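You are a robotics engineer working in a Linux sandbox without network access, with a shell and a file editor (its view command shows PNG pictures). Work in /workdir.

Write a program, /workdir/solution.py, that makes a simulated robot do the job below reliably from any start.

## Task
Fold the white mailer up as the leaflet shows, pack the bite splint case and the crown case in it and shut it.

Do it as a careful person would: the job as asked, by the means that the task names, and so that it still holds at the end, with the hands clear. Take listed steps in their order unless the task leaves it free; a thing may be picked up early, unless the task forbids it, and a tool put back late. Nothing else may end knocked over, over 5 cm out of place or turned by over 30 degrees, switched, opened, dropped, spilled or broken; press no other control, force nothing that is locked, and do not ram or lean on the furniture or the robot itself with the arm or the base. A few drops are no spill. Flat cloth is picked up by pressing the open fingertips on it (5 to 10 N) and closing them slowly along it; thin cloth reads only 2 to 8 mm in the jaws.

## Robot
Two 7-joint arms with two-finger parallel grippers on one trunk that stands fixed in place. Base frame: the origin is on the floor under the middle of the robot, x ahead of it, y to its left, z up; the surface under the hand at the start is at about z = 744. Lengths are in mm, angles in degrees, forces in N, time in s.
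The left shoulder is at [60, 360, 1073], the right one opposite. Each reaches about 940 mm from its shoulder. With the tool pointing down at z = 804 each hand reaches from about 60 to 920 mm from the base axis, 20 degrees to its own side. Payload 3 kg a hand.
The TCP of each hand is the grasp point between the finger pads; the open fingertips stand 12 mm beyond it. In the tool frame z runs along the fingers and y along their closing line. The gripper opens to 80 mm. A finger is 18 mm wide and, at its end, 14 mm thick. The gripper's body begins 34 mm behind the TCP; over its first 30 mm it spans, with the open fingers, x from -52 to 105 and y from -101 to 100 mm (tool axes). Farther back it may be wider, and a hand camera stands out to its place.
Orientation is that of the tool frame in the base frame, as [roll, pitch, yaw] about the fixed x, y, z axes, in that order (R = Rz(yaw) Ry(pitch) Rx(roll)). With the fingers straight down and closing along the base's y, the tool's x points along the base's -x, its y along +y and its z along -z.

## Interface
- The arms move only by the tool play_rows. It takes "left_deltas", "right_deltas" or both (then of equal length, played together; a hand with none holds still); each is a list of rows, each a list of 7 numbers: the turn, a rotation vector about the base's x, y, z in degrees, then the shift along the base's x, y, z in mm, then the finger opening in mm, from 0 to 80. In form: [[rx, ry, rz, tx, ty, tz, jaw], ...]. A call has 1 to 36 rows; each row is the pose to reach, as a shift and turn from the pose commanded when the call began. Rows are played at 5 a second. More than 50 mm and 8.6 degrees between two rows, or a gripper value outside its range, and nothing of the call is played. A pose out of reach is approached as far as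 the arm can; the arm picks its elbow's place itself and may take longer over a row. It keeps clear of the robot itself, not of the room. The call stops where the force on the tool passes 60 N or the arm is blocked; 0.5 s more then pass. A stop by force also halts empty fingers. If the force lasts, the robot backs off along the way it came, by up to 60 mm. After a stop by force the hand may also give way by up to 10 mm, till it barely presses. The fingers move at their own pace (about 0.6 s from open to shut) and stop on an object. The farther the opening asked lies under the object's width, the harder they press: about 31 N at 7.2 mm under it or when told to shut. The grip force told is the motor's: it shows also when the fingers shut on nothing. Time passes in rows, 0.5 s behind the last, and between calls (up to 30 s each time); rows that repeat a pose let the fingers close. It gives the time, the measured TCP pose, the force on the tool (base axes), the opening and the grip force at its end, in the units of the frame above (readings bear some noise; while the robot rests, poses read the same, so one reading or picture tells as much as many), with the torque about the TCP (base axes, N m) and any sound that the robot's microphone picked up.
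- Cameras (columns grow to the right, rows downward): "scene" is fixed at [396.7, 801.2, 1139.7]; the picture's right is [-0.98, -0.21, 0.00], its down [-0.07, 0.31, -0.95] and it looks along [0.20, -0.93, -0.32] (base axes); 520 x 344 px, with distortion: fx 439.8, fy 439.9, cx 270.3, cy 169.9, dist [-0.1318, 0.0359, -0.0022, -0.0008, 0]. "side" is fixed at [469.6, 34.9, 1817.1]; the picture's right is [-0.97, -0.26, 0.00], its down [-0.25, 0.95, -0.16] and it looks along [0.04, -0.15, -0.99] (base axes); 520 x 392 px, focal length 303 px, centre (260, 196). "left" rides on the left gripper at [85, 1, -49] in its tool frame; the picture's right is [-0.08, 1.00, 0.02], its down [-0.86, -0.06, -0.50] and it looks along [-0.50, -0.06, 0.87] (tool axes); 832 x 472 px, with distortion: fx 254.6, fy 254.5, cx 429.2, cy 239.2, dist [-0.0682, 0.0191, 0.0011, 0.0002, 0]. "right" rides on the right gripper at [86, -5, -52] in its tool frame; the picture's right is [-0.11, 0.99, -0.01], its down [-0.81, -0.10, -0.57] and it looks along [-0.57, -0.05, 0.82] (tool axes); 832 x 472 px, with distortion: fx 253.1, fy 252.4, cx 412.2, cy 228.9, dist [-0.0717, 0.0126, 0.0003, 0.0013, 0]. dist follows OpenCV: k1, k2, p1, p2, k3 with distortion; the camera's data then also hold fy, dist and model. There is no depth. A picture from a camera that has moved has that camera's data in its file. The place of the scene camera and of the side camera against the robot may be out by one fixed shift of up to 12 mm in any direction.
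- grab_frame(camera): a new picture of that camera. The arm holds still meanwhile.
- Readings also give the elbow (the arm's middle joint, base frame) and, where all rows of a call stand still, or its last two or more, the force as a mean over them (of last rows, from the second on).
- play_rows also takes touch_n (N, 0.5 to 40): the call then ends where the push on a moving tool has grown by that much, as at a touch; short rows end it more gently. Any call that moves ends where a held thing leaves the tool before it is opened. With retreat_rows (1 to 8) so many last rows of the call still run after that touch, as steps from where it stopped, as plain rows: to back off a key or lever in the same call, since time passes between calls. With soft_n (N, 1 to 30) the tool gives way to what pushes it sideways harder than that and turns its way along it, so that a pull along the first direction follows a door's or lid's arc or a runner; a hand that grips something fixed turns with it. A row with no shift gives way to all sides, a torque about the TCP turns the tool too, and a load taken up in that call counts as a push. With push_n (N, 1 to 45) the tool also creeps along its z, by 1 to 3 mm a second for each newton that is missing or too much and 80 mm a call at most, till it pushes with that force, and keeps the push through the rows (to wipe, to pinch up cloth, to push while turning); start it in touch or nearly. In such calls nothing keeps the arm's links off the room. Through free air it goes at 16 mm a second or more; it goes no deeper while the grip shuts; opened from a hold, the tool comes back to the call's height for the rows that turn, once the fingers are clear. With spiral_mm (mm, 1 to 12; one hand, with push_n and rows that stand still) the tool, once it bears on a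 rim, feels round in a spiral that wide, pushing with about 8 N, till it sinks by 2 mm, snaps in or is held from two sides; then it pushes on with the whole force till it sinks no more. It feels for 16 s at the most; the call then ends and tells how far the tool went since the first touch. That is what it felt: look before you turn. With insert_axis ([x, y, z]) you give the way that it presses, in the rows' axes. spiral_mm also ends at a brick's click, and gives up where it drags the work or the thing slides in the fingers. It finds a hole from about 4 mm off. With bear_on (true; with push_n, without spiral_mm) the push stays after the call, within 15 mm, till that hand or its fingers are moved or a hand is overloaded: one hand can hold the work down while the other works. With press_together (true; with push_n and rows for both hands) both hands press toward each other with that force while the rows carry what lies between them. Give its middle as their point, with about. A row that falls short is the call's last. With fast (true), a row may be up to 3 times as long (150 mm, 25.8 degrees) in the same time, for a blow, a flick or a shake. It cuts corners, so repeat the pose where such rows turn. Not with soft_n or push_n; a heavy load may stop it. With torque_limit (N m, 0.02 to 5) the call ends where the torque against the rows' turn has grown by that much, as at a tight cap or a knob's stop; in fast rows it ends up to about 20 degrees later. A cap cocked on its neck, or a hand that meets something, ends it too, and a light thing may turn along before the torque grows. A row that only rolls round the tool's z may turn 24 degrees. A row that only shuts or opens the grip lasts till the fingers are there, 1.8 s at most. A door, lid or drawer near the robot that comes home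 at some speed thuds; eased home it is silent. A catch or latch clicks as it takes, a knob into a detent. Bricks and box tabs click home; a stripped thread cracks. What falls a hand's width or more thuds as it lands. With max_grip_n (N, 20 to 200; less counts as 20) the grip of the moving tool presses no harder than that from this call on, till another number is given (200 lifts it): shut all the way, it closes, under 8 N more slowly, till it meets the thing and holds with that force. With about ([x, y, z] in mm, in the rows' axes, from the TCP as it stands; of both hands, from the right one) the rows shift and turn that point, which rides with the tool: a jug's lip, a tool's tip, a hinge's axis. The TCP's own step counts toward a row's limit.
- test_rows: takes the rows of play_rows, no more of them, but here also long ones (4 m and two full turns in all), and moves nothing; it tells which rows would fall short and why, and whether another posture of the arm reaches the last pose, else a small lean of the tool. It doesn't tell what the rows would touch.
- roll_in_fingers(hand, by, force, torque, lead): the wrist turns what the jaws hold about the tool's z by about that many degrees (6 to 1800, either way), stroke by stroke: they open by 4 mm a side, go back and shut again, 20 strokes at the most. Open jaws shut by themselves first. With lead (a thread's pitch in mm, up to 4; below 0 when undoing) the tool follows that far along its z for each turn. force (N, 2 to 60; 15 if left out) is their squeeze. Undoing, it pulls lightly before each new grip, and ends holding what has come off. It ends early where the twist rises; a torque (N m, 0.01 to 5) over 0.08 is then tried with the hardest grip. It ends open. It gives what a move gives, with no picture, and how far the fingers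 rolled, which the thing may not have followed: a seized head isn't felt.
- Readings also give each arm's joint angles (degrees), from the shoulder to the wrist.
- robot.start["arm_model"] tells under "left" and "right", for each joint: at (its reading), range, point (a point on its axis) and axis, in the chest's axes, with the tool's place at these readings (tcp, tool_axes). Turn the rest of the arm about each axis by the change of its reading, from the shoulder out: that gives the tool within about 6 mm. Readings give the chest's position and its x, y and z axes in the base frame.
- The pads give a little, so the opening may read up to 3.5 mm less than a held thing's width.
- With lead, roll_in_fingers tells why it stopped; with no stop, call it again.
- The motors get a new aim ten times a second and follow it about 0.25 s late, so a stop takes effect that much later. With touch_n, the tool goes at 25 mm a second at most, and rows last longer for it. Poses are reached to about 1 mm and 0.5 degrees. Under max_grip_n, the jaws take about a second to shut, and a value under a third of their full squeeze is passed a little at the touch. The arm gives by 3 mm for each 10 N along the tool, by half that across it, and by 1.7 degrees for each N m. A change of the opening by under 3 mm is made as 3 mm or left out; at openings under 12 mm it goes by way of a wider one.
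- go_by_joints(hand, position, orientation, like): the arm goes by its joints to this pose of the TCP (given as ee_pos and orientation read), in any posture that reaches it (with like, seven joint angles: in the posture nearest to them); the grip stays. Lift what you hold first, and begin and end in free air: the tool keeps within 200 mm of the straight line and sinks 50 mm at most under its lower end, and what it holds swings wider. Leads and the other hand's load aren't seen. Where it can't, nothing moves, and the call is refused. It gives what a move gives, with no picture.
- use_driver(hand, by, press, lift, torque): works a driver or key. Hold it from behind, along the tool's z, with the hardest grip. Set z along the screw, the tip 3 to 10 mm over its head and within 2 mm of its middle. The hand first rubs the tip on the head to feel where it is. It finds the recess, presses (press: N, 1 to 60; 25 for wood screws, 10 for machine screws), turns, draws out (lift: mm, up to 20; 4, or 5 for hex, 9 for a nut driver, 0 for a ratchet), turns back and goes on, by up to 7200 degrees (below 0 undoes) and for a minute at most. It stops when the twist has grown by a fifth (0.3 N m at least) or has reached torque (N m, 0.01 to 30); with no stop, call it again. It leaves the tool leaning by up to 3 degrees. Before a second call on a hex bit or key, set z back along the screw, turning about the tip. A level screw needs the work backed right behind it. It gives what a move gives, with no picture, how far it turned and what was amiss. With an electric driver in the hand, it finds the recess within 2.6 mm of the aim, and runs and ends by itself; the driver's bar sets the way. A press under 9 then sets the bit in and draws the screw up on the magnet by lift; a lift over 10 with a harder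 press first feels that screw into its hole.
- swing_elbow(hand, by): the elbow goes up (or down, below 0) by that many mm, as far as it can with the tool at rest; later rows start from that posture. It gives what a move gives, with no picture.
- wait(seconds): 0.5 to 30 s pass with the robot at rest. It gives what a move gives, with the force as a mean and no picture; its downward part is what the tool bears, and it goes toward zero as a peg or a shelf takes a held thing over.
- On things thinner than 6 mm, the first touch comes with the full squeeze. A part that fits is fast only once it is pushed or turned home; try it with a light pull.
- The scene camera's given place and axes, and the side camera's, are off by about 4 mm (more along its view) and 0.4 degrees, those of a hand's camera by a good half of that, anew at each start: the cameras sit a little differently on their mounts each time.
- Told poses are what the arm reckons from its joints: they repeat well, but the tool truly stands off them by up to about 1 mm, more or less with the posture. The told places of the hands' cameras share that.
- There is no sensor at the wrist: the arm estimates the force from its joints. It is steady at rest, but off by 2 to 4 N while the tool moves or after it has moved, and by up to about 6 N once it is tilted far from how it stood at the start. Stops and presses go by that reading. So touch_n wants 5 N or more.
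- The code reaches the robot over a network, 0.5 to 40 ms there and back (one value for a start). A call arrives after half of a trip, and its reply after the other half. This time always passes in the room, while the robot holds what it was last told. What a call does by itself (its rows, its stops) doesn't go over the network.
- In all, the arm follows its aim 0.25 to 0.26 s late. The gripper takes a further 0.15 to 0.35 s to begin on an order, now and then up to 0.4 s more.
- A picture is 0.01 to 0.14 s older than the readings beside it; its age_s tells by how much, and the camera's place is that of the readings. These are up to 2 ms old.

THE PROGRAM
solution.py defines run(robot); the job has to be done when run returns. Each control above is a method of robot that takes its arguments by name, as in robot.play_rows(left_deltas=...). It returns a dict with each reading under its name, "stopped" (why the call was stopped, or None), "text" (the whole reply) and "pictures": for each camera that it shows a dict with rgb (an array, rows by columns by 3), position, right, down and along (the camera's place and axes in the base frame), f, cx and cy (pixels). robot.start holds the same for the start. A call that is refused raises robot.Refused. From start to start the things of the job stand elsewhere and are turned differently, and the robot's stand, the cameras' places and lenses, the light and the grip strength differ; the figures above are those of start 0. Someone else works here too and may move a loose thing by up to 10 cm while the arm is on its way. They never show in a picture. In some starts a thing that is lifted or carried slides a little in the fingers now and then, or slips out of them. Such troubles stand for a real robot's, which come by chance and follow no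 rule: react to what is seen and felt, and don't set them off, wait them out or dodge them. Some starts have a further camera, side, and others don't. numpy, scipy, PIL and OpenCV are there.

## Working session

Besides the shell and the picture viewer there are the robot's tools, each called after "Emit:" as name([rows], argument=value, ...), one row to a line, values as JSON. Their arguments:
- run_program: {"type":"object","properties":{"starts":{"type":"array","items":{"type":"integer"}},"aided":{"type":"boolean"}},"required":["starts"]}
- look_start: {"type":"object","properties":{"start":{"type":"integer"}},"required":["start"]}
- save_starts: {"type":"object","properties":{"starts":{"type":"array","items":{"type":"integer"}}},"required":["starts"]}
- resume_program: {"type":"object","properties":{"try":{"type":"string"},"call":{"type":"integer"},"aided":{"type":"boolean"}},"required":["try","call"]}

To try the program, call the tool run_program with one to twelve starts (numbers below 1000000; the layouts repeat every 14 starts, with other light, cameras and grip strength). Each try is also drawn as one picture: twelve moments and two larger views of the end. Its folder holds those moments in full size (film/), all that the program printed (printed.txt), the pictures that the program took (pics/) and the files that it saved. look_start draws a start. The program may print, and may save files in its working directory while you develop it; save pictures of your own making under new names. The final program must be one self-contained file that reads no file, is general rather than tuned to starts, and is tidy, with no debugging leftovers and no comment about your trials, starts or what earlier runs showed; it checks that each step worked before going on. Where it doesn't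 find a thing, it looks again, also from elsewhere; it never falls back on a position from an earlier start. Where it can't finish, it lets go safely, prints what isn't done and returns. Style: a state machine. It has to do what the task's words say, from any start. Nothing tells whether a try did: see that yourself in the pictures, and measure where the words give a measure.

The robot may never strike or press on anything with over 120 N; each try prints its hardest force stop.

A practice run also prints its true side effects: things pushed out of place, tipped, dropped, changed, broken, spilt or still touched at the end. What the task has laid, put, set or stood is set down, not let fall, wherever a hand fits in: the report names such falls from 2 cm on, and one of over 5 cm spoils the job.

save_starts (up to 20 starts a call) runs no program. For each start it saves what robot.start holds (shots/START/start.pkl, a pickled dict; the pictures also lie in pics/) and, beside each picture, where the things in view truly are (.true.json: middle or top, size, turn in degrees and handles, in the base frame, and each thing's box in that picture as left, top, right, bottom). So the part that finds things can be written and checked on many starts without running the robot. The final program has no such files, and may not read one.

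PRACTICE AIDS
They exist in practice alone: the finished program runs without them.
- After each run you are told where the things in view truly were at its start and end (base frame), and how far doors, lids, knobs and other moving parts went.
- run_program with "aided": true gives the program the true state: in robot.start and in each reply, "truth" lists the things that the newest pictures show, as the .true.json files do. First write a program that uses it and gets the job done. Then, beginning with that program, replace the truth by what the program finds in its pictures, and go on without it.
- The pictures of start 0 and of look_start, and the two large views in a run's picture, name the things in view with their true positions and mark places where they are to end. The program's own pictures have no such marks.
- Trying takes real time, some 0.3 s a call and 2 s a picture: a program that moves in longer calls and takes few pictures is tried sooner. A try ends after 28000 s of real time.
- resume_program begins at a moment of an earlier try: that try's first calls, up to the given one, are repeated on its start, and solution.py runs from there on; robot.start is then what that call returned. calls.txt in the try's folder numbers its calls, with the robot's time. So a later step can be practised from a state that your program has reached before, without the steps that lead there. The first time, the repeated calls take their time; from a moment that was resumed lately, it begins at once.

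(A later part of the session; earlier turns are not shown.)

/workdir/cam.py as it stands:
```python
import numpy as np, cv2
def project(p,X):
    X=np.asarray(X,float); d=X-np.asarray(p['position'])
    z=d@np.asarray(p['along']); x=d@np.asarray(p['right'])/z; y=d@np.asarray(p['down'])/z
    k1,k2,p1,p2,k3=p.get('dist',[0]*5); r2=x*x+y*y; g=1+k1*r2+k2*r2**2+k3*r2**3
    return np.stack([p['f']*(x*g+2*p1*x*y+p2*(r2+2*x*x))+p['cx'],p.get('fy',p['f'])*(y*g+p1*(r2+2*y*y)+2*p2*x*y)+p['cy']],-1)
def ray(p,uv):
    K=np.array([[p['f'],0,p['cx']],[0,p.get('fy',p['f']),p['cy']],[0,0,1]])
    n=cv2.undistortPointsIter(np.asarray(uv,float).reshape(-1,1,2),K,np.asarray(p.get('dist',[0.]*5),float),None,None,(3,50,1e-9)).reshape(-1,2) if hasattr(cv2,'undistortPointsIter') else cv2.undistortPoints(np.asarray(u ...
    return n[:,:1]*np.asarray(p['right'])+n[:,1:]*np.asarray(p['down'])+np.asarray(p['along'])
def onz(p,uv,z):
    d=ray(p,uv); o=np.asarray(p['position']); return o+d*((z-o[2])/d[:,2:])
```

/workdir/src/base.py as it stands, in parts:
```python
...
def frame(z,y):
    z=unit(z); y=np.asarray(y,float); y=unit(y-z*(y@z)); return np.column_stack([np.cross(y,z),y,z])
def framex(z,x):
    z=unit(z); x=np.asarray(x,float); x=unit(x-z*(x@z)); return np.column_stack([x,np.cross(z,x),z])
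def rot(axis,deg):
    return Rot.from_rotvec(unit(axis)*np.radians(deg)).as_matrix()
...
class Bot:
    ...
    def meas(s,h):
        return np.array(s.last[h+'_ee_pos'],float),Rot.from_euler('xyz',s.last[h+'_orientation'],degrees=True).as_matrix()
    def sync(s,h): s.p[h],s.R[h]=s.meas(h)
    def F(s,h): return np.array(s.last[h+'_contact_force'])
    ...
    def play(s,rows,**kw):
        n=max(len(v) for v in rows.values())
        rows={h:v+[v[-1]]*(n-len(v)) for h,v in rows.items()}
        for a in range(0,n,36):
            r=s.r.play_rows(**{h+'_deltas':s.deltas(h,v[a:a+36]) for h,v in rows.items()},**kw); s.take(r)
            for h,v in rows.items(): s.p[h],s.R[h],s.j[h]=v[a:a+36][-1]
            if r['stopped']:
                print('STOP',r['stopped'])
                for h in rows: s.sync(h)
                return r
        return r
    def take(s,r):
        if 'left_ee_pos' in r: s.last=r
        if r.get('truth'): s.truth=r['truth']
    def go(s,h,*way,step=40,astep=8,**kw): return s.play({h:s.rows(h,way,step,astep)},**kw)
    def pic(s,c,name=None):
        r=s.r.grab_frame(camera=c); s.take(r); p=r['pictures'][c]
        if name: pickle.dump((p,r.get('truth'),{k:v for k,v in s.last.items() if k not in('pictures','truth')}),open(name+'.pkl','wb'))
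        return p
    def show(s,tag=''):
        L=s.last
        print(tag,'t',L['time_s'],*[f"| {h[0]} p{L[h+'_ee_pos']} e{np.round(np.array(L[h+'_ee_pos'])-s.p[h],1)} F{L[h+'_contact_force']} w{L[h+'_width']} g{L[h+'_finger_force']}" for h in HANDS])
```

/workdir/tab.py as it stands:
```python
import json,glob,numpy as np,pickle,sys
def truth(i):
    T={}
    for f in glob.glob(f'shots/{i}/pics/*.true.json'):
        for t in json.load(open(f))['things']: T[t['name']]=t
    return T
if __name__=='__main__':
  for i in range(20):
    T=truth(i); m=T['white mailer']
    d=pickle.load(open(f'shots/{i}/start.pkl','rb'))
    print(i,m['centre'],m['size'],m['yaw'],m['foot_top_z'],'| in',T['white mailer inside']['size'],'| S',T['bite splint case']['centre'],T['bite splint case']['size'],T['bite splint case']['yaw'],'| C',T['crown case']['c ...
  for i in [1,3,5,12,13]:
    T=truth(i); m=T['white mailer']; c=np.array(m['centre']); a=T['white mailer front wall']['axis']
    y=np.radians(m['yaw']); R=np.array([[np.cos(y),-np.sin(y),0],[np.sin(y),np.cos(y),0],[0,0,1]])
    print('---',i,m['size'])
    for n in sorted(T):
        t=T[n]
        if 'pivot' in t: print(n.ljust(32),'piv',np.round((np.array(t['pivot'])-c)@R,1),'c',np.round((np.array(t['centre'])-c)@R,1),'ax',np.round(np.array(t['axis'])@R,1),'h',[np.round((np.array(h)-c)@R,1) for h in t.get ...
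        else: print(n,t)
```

View /workdir/v/a.png

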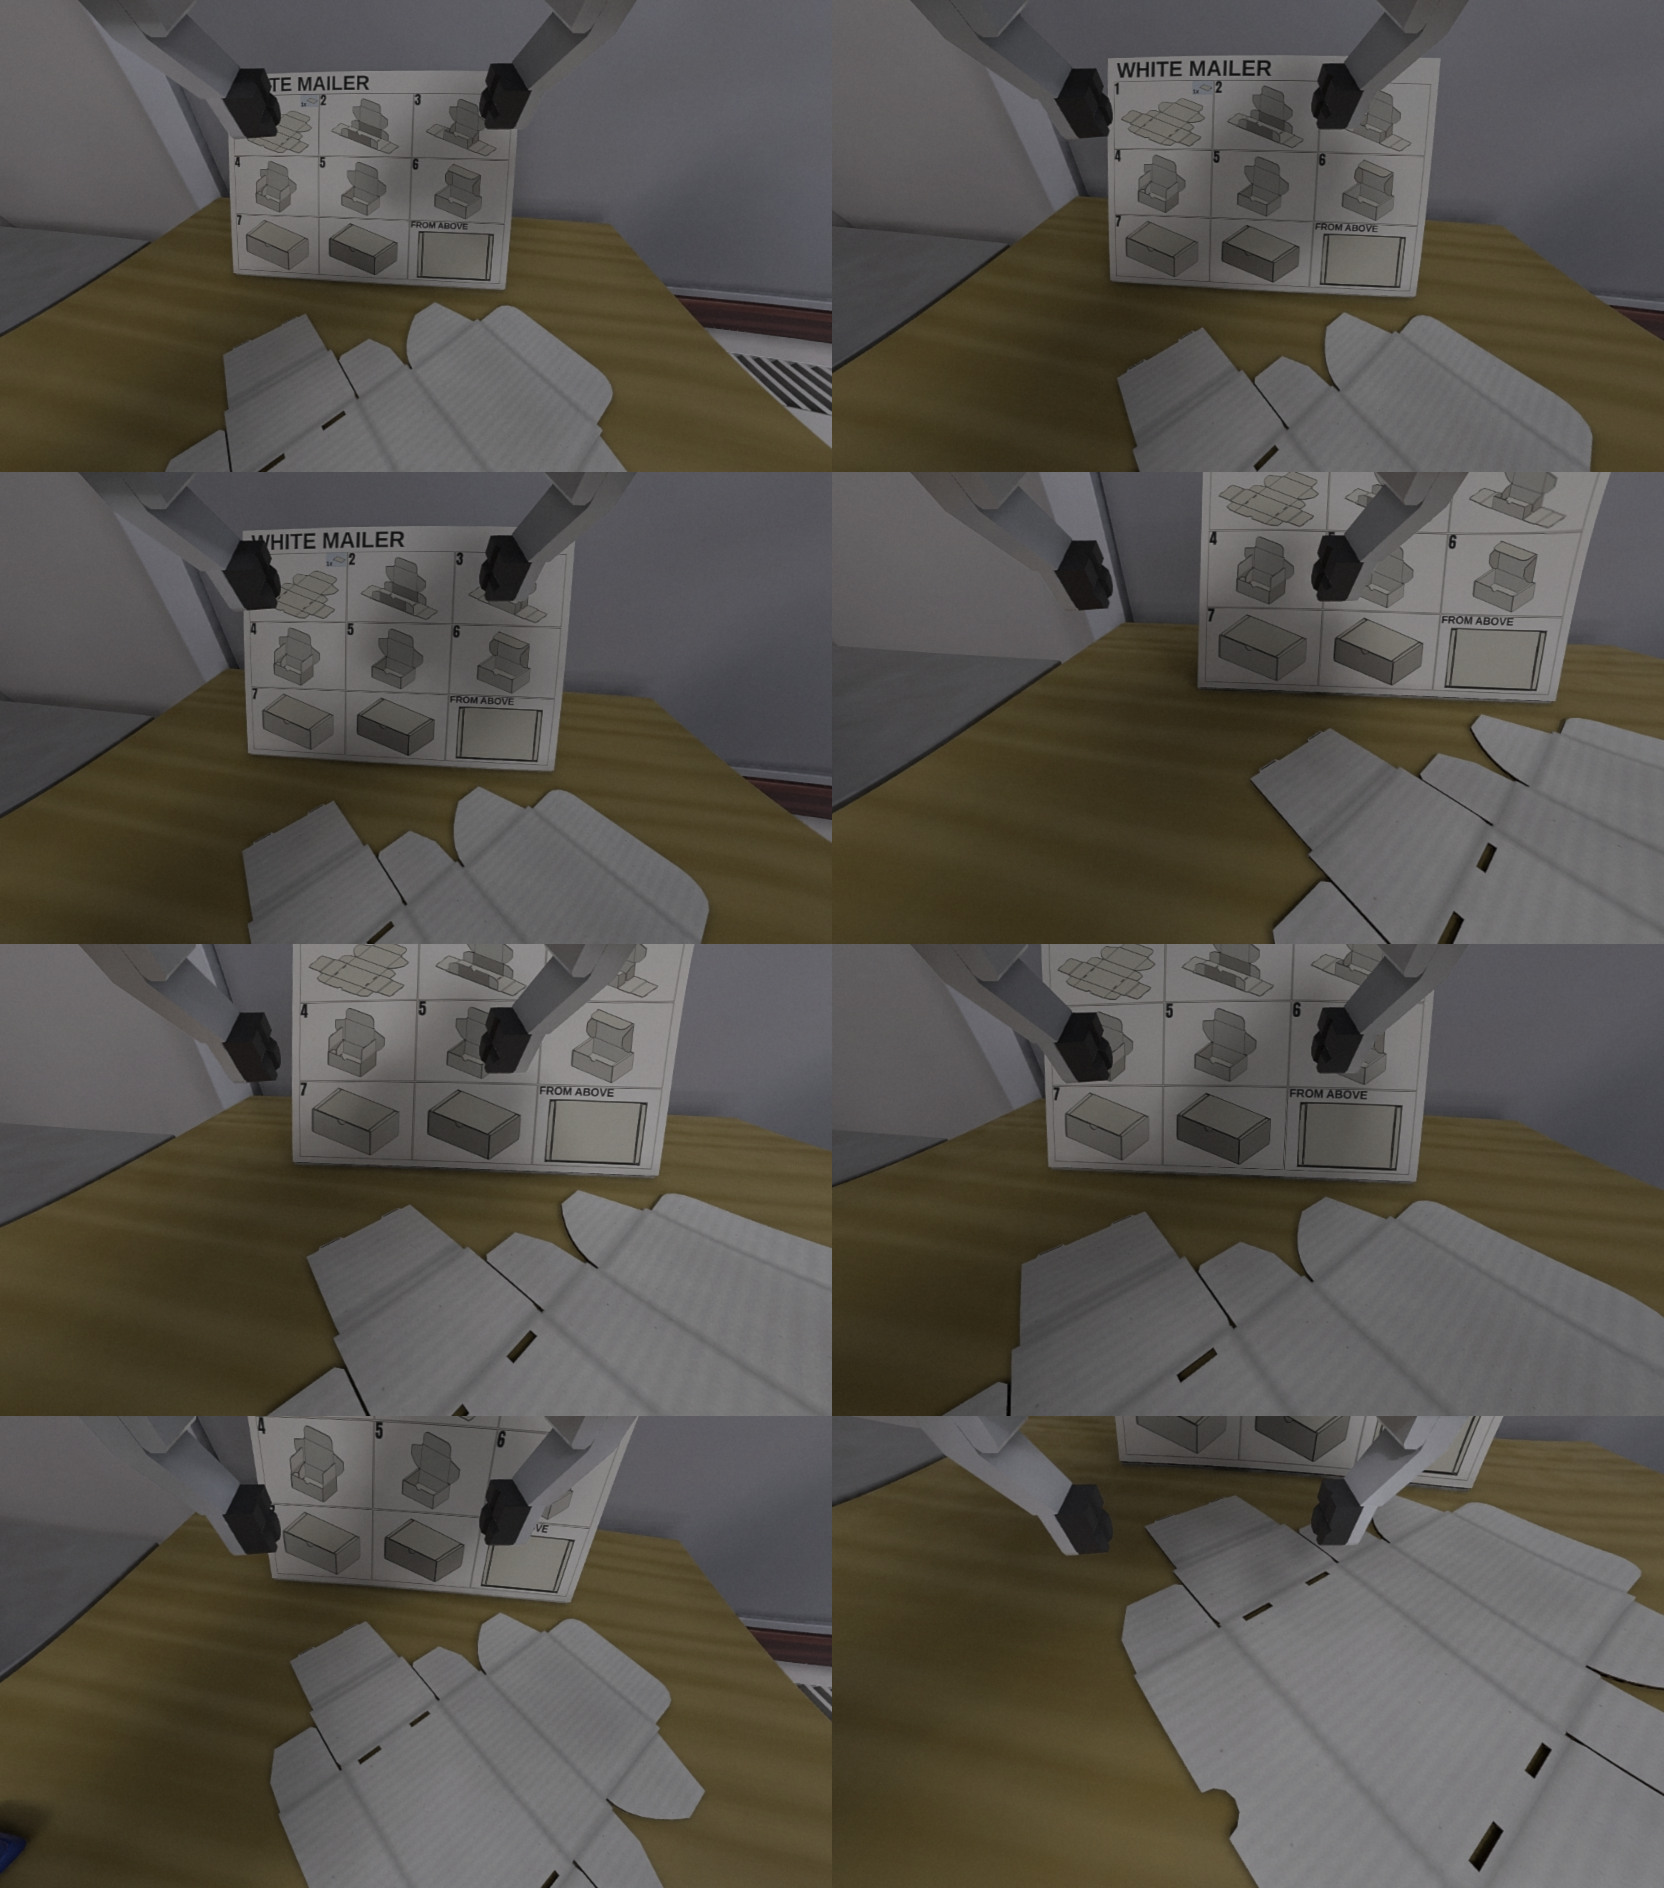

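```bash
cd /workdir; cat > t.py <<'E'
from PIL import Image, ImageOps
a=Image.open('runs/002_start0/pics/012_left.png').rotate(180).crop((360,0,790,240))
b=Image.open('runs/002_start0/pics/014_left.png').rotate(180).crop((280,0,710,240))
W=Image.new('RGB',(430*4,480*4))
W.paste(ImageOps.autocontrast(a).resize((1720,960),Image.LANCZOS),(0,0));W.paste(ImageOps.autocontrast(b).resize((1720,960),Image.LANCZOS),(0,960));W.save('v/a.png')
from cam import *; import pickle
y=np.radians(-149); R=np.array([[np.cos(y),-np.sin(y),0],[np.sin(y),np.cos(y),0],[0,0,1]]); c=np.array([650.6,-110,747])
S=2
gx,gy=np.meshgrid(np.arange(-240,240,1/S),np.arange(300,-140,-1/S))
X=np.stack([gx,gy,0*gx],-1)@R.T+c
outs=[]
for n in ['blank0','blank1','blank3','leaf6']:
    p=pickle.load(open(f'runs/002_start0/{n}.pkl','rb'))[0]
    uv=project(p,X).astype(np.float32); uv[(X-p['position'])@p['along']<10]=-1
    o=cv2.remap(p['rgb'],uv[...,0],uv[...,1],cv2.INTER_CUBIC); o=np.clip(o*1.7,0,255).astype(np.uint8)
    for g in range(-200,301,50):
        o[::4,(g+240)*S if g<240 else 0]=(255,0,0)
        if g>-140: o[(300-g)*S,::4]=(255,0,0)
    outs.append(o)
Image.fromarray(np.vstack([np.hstack(outs[:2]),np.hstack(outs[2:])])).save('v/b.png')
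E
python3 t.py
```

```text
(no output)
```

View /workdir/v/a.png

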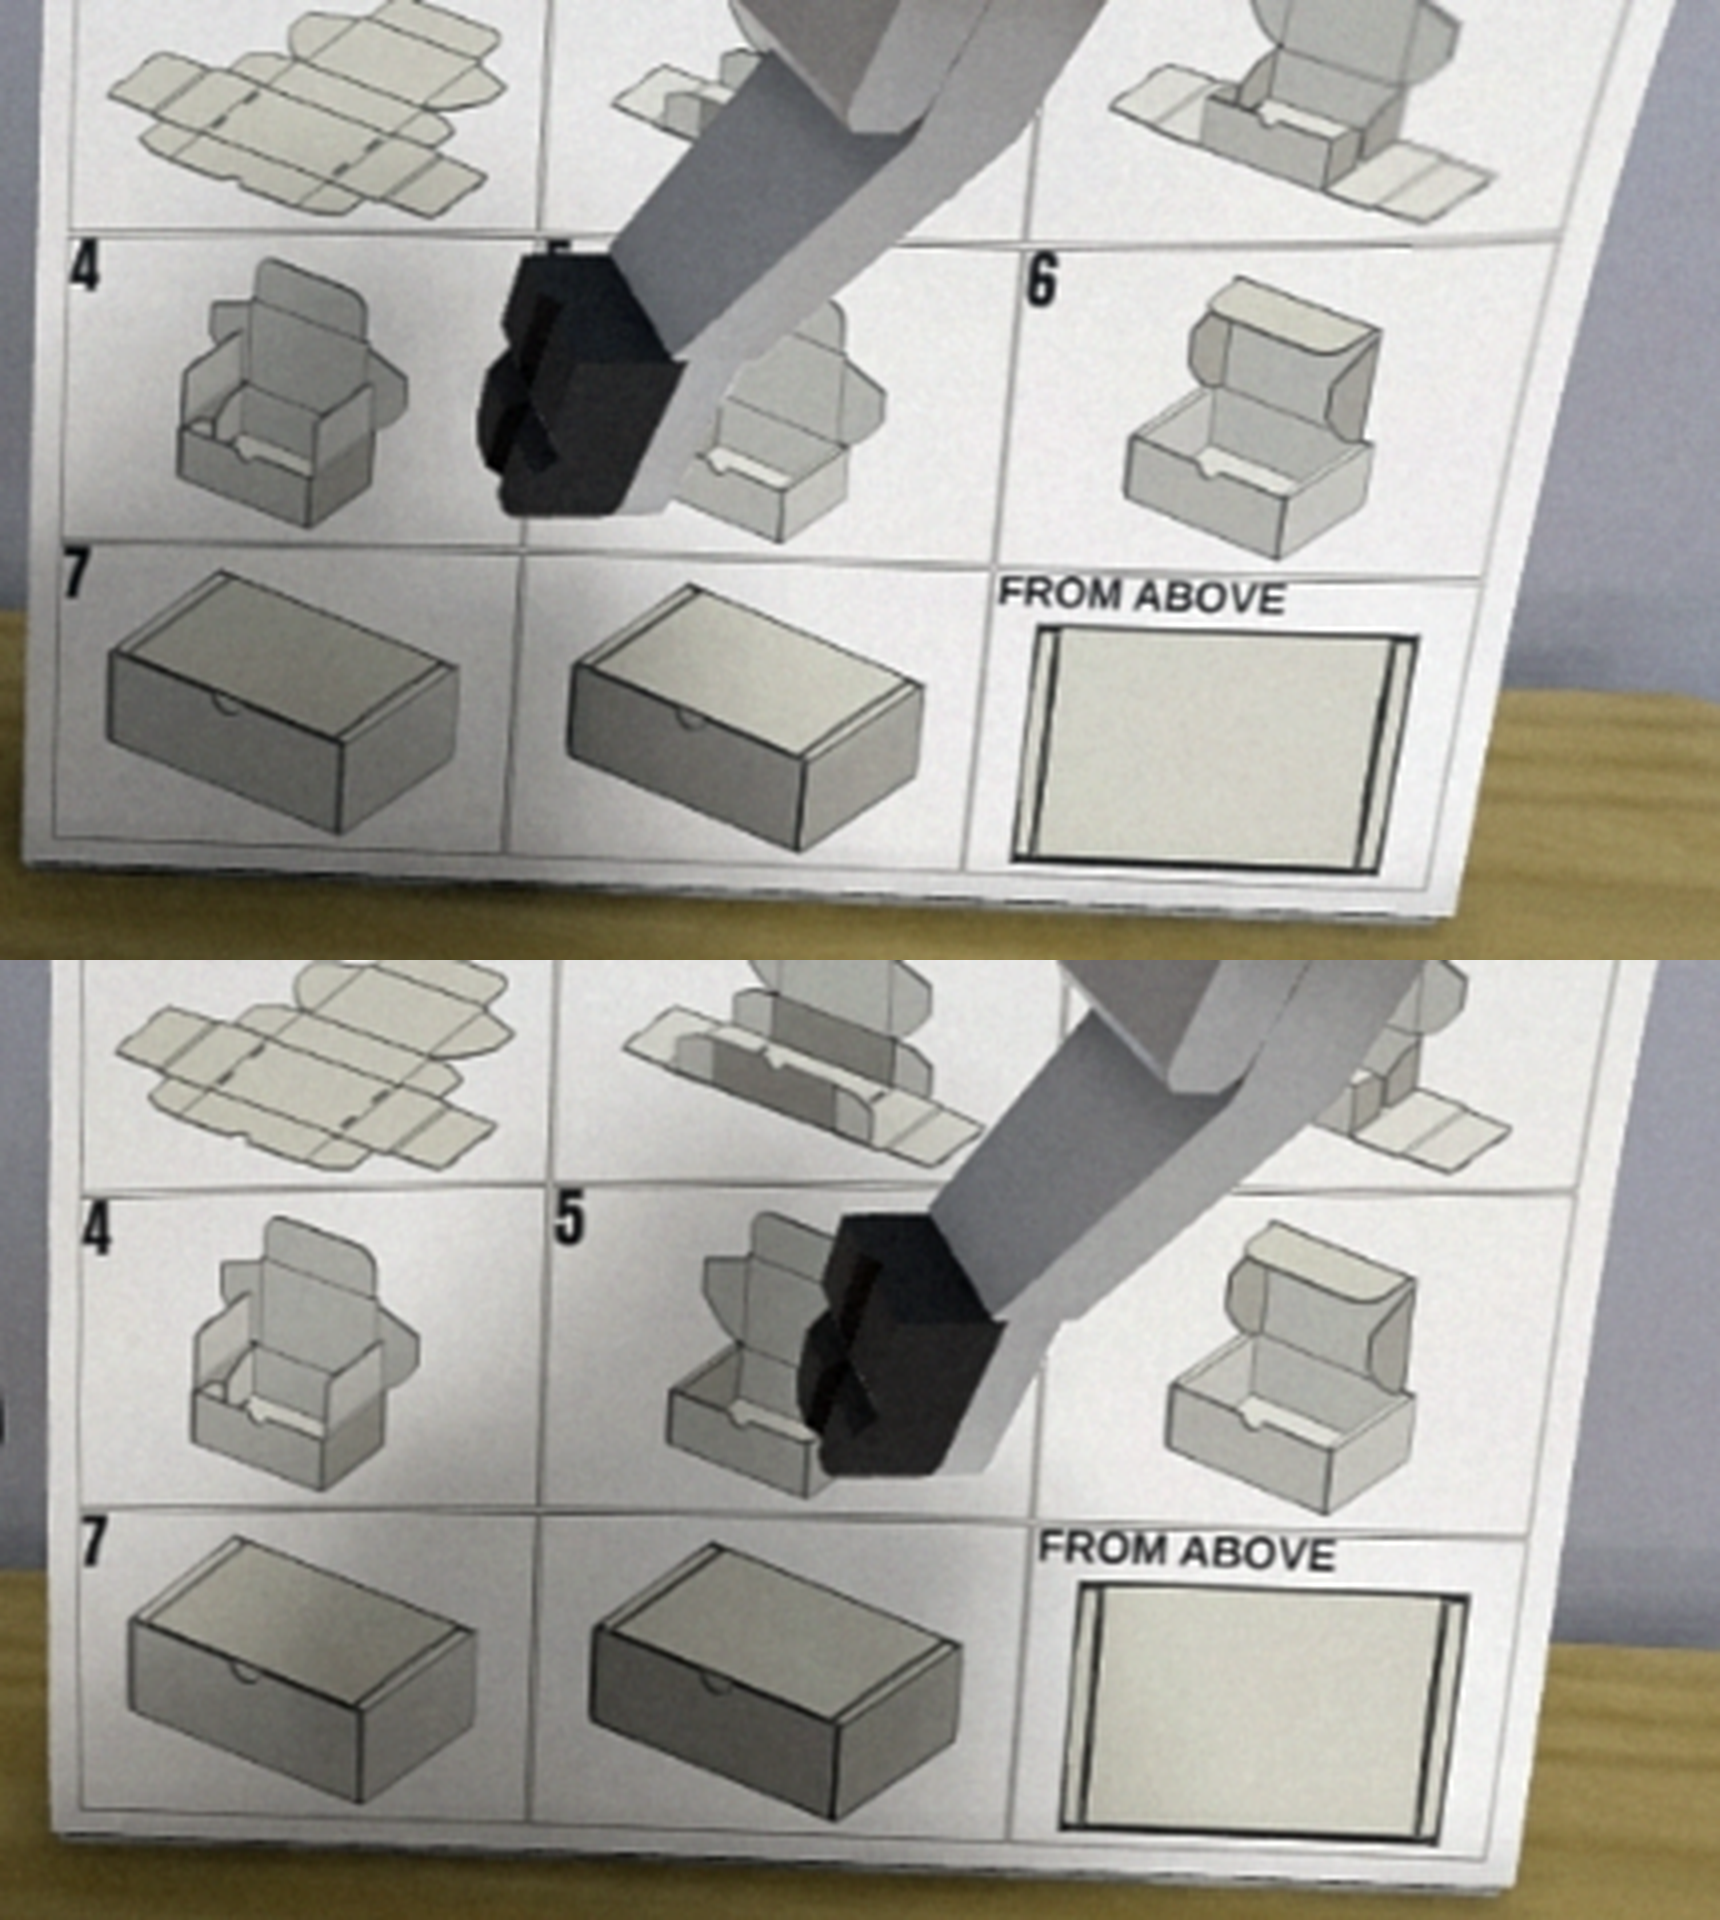

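View /workdir/v/b.png

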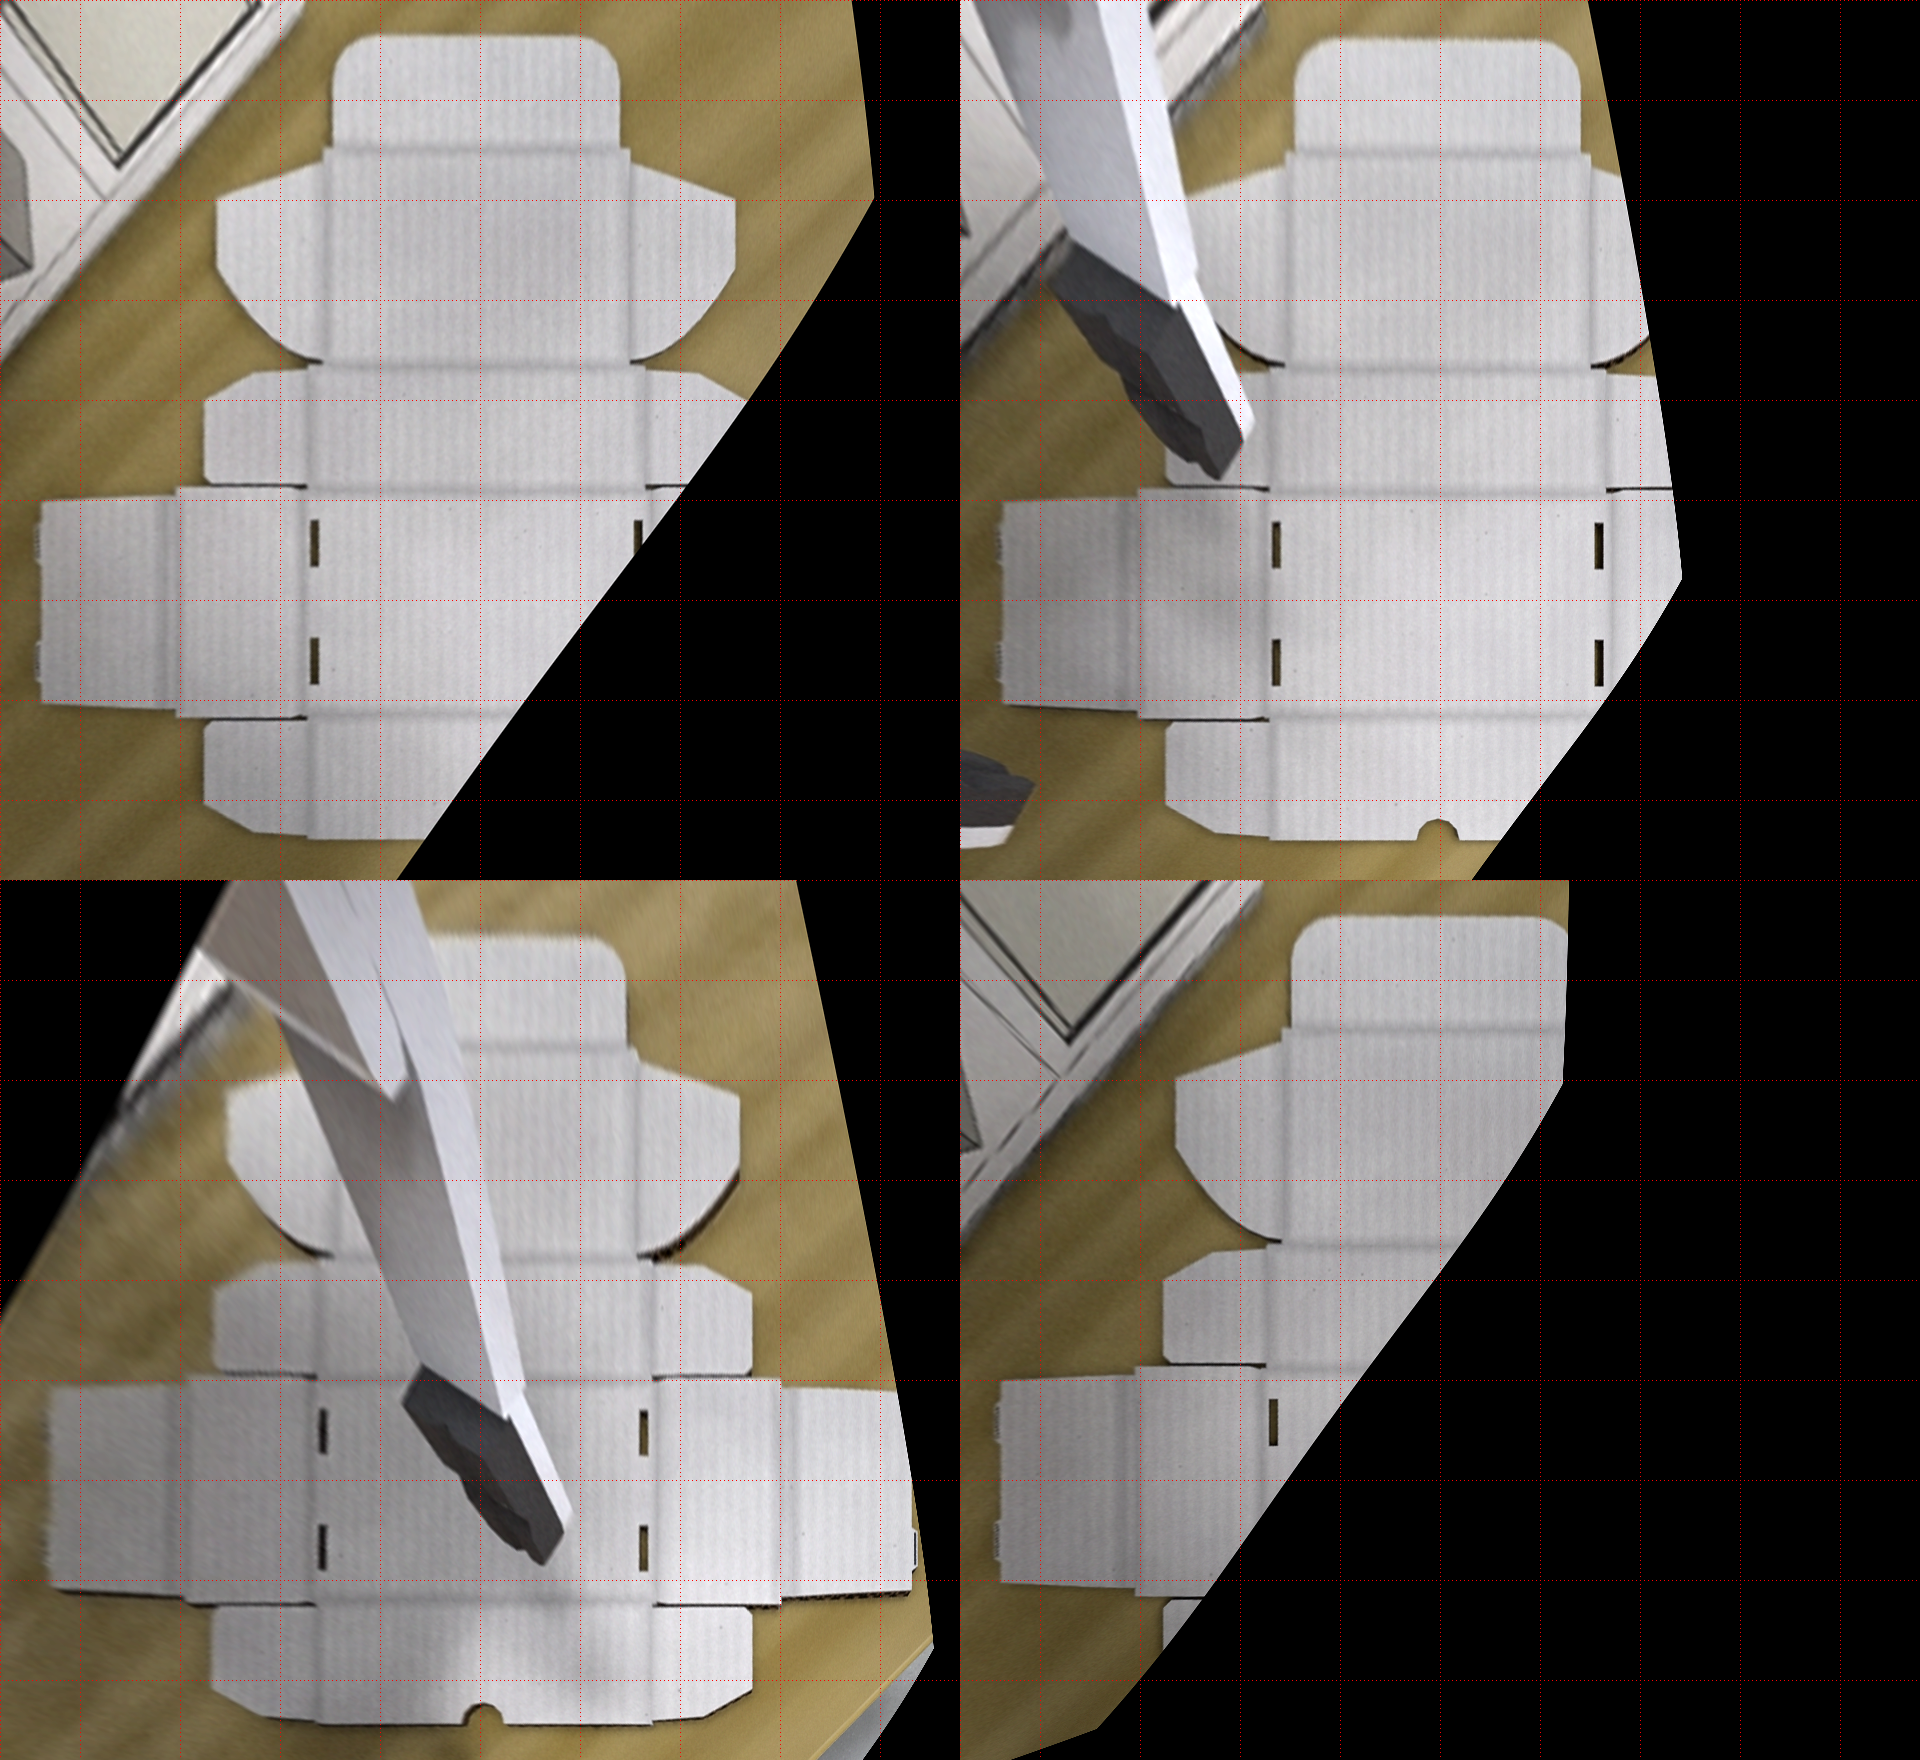

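```bash
cd /workdir; cat > t.py <<'E'
from PIL import Image
from cam import *; import pickle
from tab import truth
S=0.36
outs=[]
for i in range(14):
    d=pickle.load(open(f'shots/{i}/start.pkl','rb')); z=truth(i)['white mailer']['foot_top_z'][0]
    gy,gx=np.meshgrid(np.arange(700,-700,-1/S),np.arange(1300,200,-1/S))
    X=np.stack([gx,gy,0*gx+z],-1)
    p=d['pictures']['side']
    uv=project(p,X).astype(np.float32)
    o=cv2.remap(p['rgb'],uv[...,0],uv[...,1],cv2.INTER_CUBIC); o=np.clip(o*1.3,0,255).astype(np.uint8)
    for g in range(-600,601,200): o[::3,int((700-g)*S)]=(255,255,0) if g else (255,0,0)
    for g in range(400,1300,200): o[int((1300-g)*S),::3]=(255,255,0) if g!=600 else (255,0,0)
    cv2.putText(o,str(i),(5,25),0,0.9,(0,255,255),2)
    outs.append(o)
outs+= [outs[0]*0]*2
Image.fromarray(np.vstack([np.hstack(outs[k:k+4]) for k in range(0,16,4)])).save('v/b.png')
E
python3 t.py
```

```text
(no output)
```

View /workdir/v/b.png

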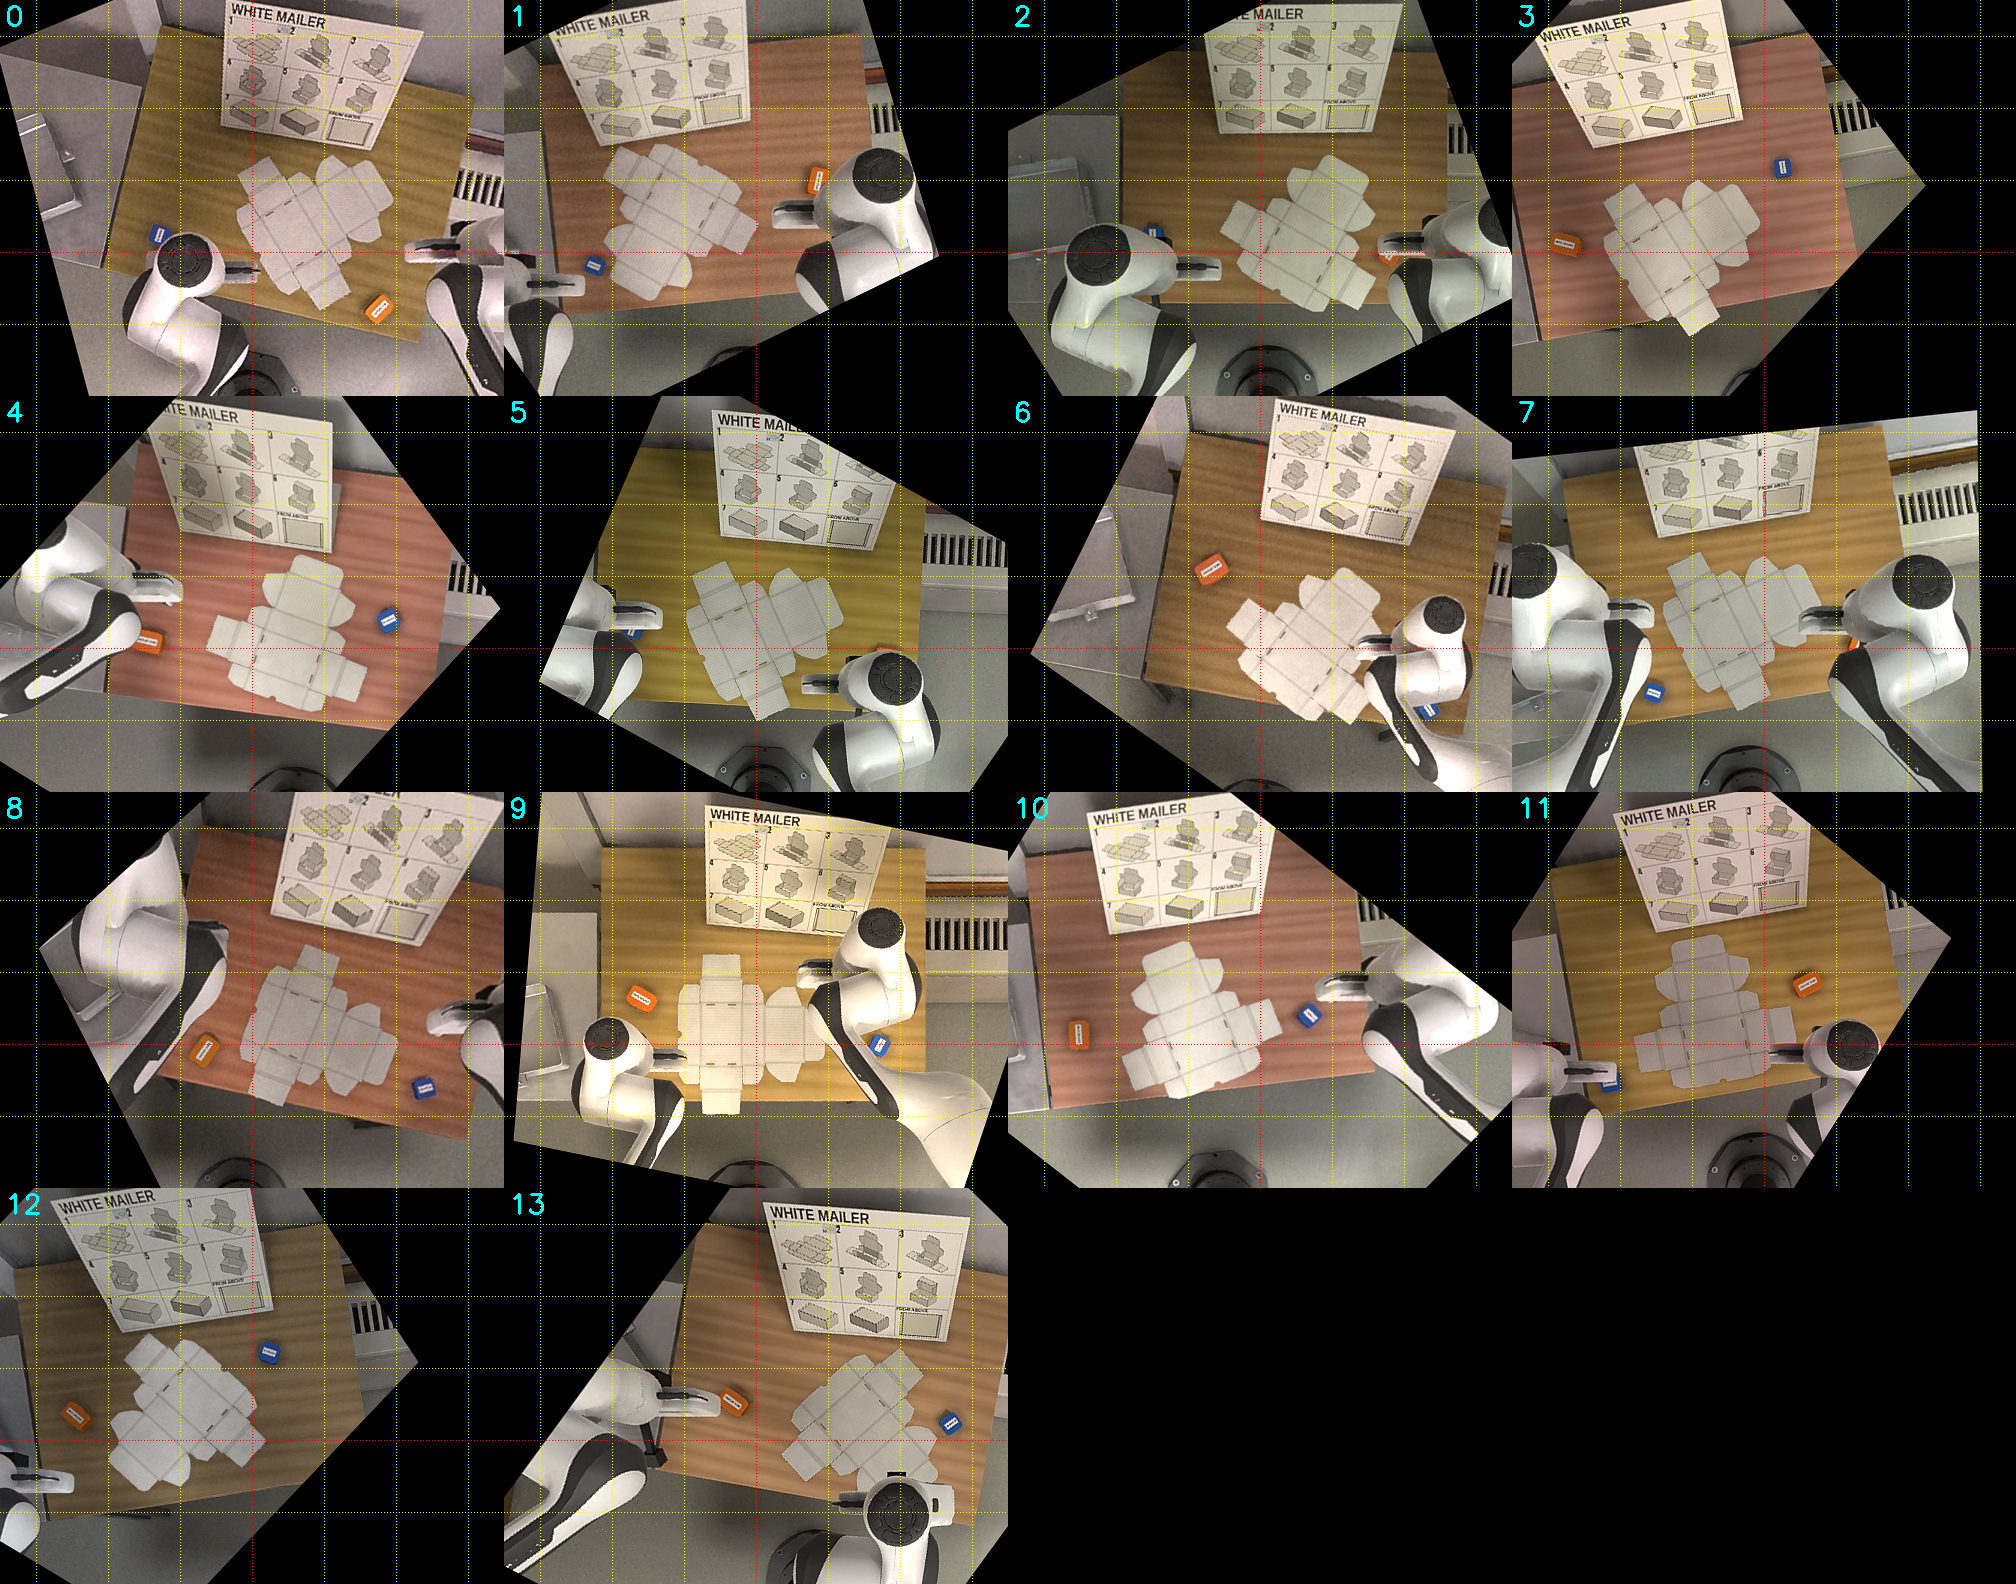

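```bash
cd /workdir; python3 - <<'E'
s=open('src/base.py').read()
s=s.replace("""                return r
        return r""","""                return r
            for h in rows:
                if np.linalg.norm(s.meas(h)[0]-s.p[h])>3+0.35*np.linalg.norm(s.F(h)):
                    print('SHORT',h,np.round(s.meas(h)[0]-s.p[h],1),notes(r)); s.sync(h)
            if notes(r): print('NOTE',notes(r))
        return r""")
s=s.replace("HANDS=","""_log=open('log.txt','w')
def print(*a):
    _log.write(' '.join(map(str,a))+'\\n'); _log.flush()
def notes(r):
    return [l for l in r['text'].split('\\n') if not l.startswith(('time_s','left_','right_','chest','left joints allow','right joints allow'))]
HANDS=""",1)
open('src/base.py','w').write(s)
E
cat > src/e2.py <<'E'
def run(robot):
    b=Bot(robot)
    D=frame([0,0,-1],[0,1,0])
    # left camera looks along -y at the right hand
    RL=framex([0,-0.87,-0.5],[0,0.5,-0.87])
    b.go('right',([500,-100,1000],D))
    b.go('left',([500,200,960],RL)); b.show()
    b.go('left',([500,90,1050],RL)); b.show()
    for i,(a,j) in enumerate([(0,80),(90,80),(90,0),(-90,0),(-90,80)]):
        b.go('right',([500,-100,1000],rot([0,0,1],a/2)@D,j),([500,-100,1000],rot([0,0,1],a)@D,j)); b.show(); b.pic('left',f'g{i}')
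    b.go('right',([500,-100,1000],D),([500,-100,1000],rot([0,0,1],90)@D,20))
    b.go('right',([500,30,985],None,20)); b.show(); b.pic('left','g5')
    b.go('right',([500,-100,1000],None,20),([500,-200,950],D))
    b.go('left',([500,200,1000],RL),([580,200,900],D),([580,60,900],D))
    for al in (0,90,-90):
      b.go('left',([580,60,900],D),([580,60,900],rot([0,0,1],al)@D))
      for ar in (-al,):
        b.go('right',([580,-250,900],D),([580,-250,900],rot([0,0,1],ar)@D))
        r=robot.test_rows(right_deltas=[[0,0,0,0,8*k,0,20] for k in range(1,37)]); print(al,ar,r['text'],list(r))
    b.pic('scene')
E
cat src/base.py src/e2.py > solution.py
```

```text
(no output)
```

Emit:
run_program(starts=[11], aided=true)

```text
start 11: the program ran to its end; ended at 58 s after 28 calls; force stops 0; side effects: none; picture: runs/003_start11/film.png
truly, at the start (base frame, mm): white mailer middle [614.0, 134.0, 736.0], turned -79.0 degrees; bite splint case middle [764.0, -119.0, 744.0], turned 118.0 degrees; white mailer inside top [618.0, 135.0, 737.0], turned -79.0 degrees; crown case middle [496.0, 419.0, 744.0], turned 100.0 degrees; white mailer right inner wall middle [650.0, -52.0, 736.0], turned to 0.0 degrees (shut 90.0, open 0.0); white mailer right front ear middle [550.0, 9.0, 736.0], turned to -0.0 degrees (shut 90.0, open 0.0); white mailer right wall top middle [644.0, -18.0, 736.0], turned to 0.0 degrees (shut 90.0, open 0.0); white mailer right outer wall middle [637.0, 16.0, 736.0], turned to -0.0 degrees (shut 90.0, open 0.0); white mailer left inner wall middle [578.0, 320.0, 736.0], turned to 0.0 degrees (shut 90.0, open 0.0); white mailer left wall top middle [585.0, 286.0, 736.0], turned to 0.0 degrees (shut 90.0, open 0.0); white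 mailer right back ear middle [720.0, 43.0, 736.0], turned to 0.0 degrees (shut 90.0, open 0.0); white mailer front wall middle [528.0, 117.0, 736.0], turned to 0.0 degrees (shut 90.0, open 0.0); white mailer left outer wall middle [591.0, 252.0, 736.0], turned to -0.0 degrees (shut 90.0, open 0.0); white mailer left front ear middle [508.0, 225.0, 736.0], turned to -0.0 degrees (shut 90.0, open 0.0); white mailer left back ear middle [678.0, 258.0, 736.0], turned to 0.0 degrees (shut 90.0, open 0.0); white mailer back wall middle [701.0, 151.0, 736.0], turned to -0.0 degrees (shut 90.0, open 0.0)
truly, at the end (base frame, mm): white mailer middle [614.0, 134.0, 736.0], turned -79.0 degrees; bite splint case middle [764.0, -119.0, 744.0], turned 118.0 degrees; white mailer inside top [618.0, 135.0, 737.0], turned -79.0 degrees; crown case middle [496.0, 419.0, 744.0], turned 100.0 degrees; white mailer right front ear middle [550.0, 9.0, 736.0], turned to -0.0 degrees (shut 90.0, open 0.0); white mailer right outer wall middle [637.0, 16.0, 736.0], turned to -0.0 degrees (shut 90.0, open 0.0); white mailer front wall middle [528.0, 117.0, 736.0], turned to 0.0 degrees (shut 90.0, open 0.0); white mailer right wall top middle [644.0, -18.0, 736.0], turned to 0.0 degrees (shut 90.0, open 0.0); white mailer right inner wall middle [650.0, -52.0, 736.0], turned to 0.0 degrees (shut 90.0, open 0.0); white mailer right back ear middle [720.0, 43.0, 736.0], turned to 0.0 degrees (shut 90.0, open 0.0); white mailer back wall middle [701.0, 151.0, 736.0], turned to -0.0 degrees (shut 90.0, open 0.0); white mailer left front ear middle [508.0, 225.0, 736.0], turned to -0.0 degrees (shut 90.0, open 0.0); white mailer left outer wall middle [591.0, 252.0, 736.0], turned to -0.0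 degrees (shut 90.0, open 0.0); white mailer left back ear middle [678.0, 258.0, 736.0], turned to 0.0 degrees (shut 90.0, open 0.0); white mailer right lid wing middle [805.0, 69.0, 736.0], turned to 0.0 degrees (shut 90.0, open 0.0); white mailer left wall top middle [585.0, 286.0, 736.0], turned to 0.0 degrees (shut 90.0, open 0.0)
truly, parts that move: white mailer right inner wall turns from 90 (shut) to 0 (open) degrees: 0 at the start, 0 to 0 on the way, 0 at the end; white mailer right front ear turns from 90 (shut) to 0 (open) degrees: -0 at the start, -0 to -0 on the way, -0 at the end; white mailer right wall top turns from 90 (shut) to 0 (open) degrees: 0 at the start, 0 to 0 on the way, 0 at the end; white mailer right outer wall turns from 90 (shut) to 0 (open) degrees: -0 at the start, -0 to -0 on the way, -0 at the end; white mailer left inner wall turns from 90 (shut) to 0 (open) degrees: 0 at the start, 0 to 0 on the way, 0 at the end; white mailer left wall top turns from 90 (shut) to 0 (open) degrees: 0 at the start, 0 to 0 on the way, 0 at the end; white mailer right back ear turns from 90 (shut) to 0 (open) degrees: 0 at the start, 0 to 0 on the way, 0 at the end; white mailer front wall turns from 90 (shut) to 0 (open) degrees: 0 at the start, 0 to 0 on the way, 0 at the end
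```

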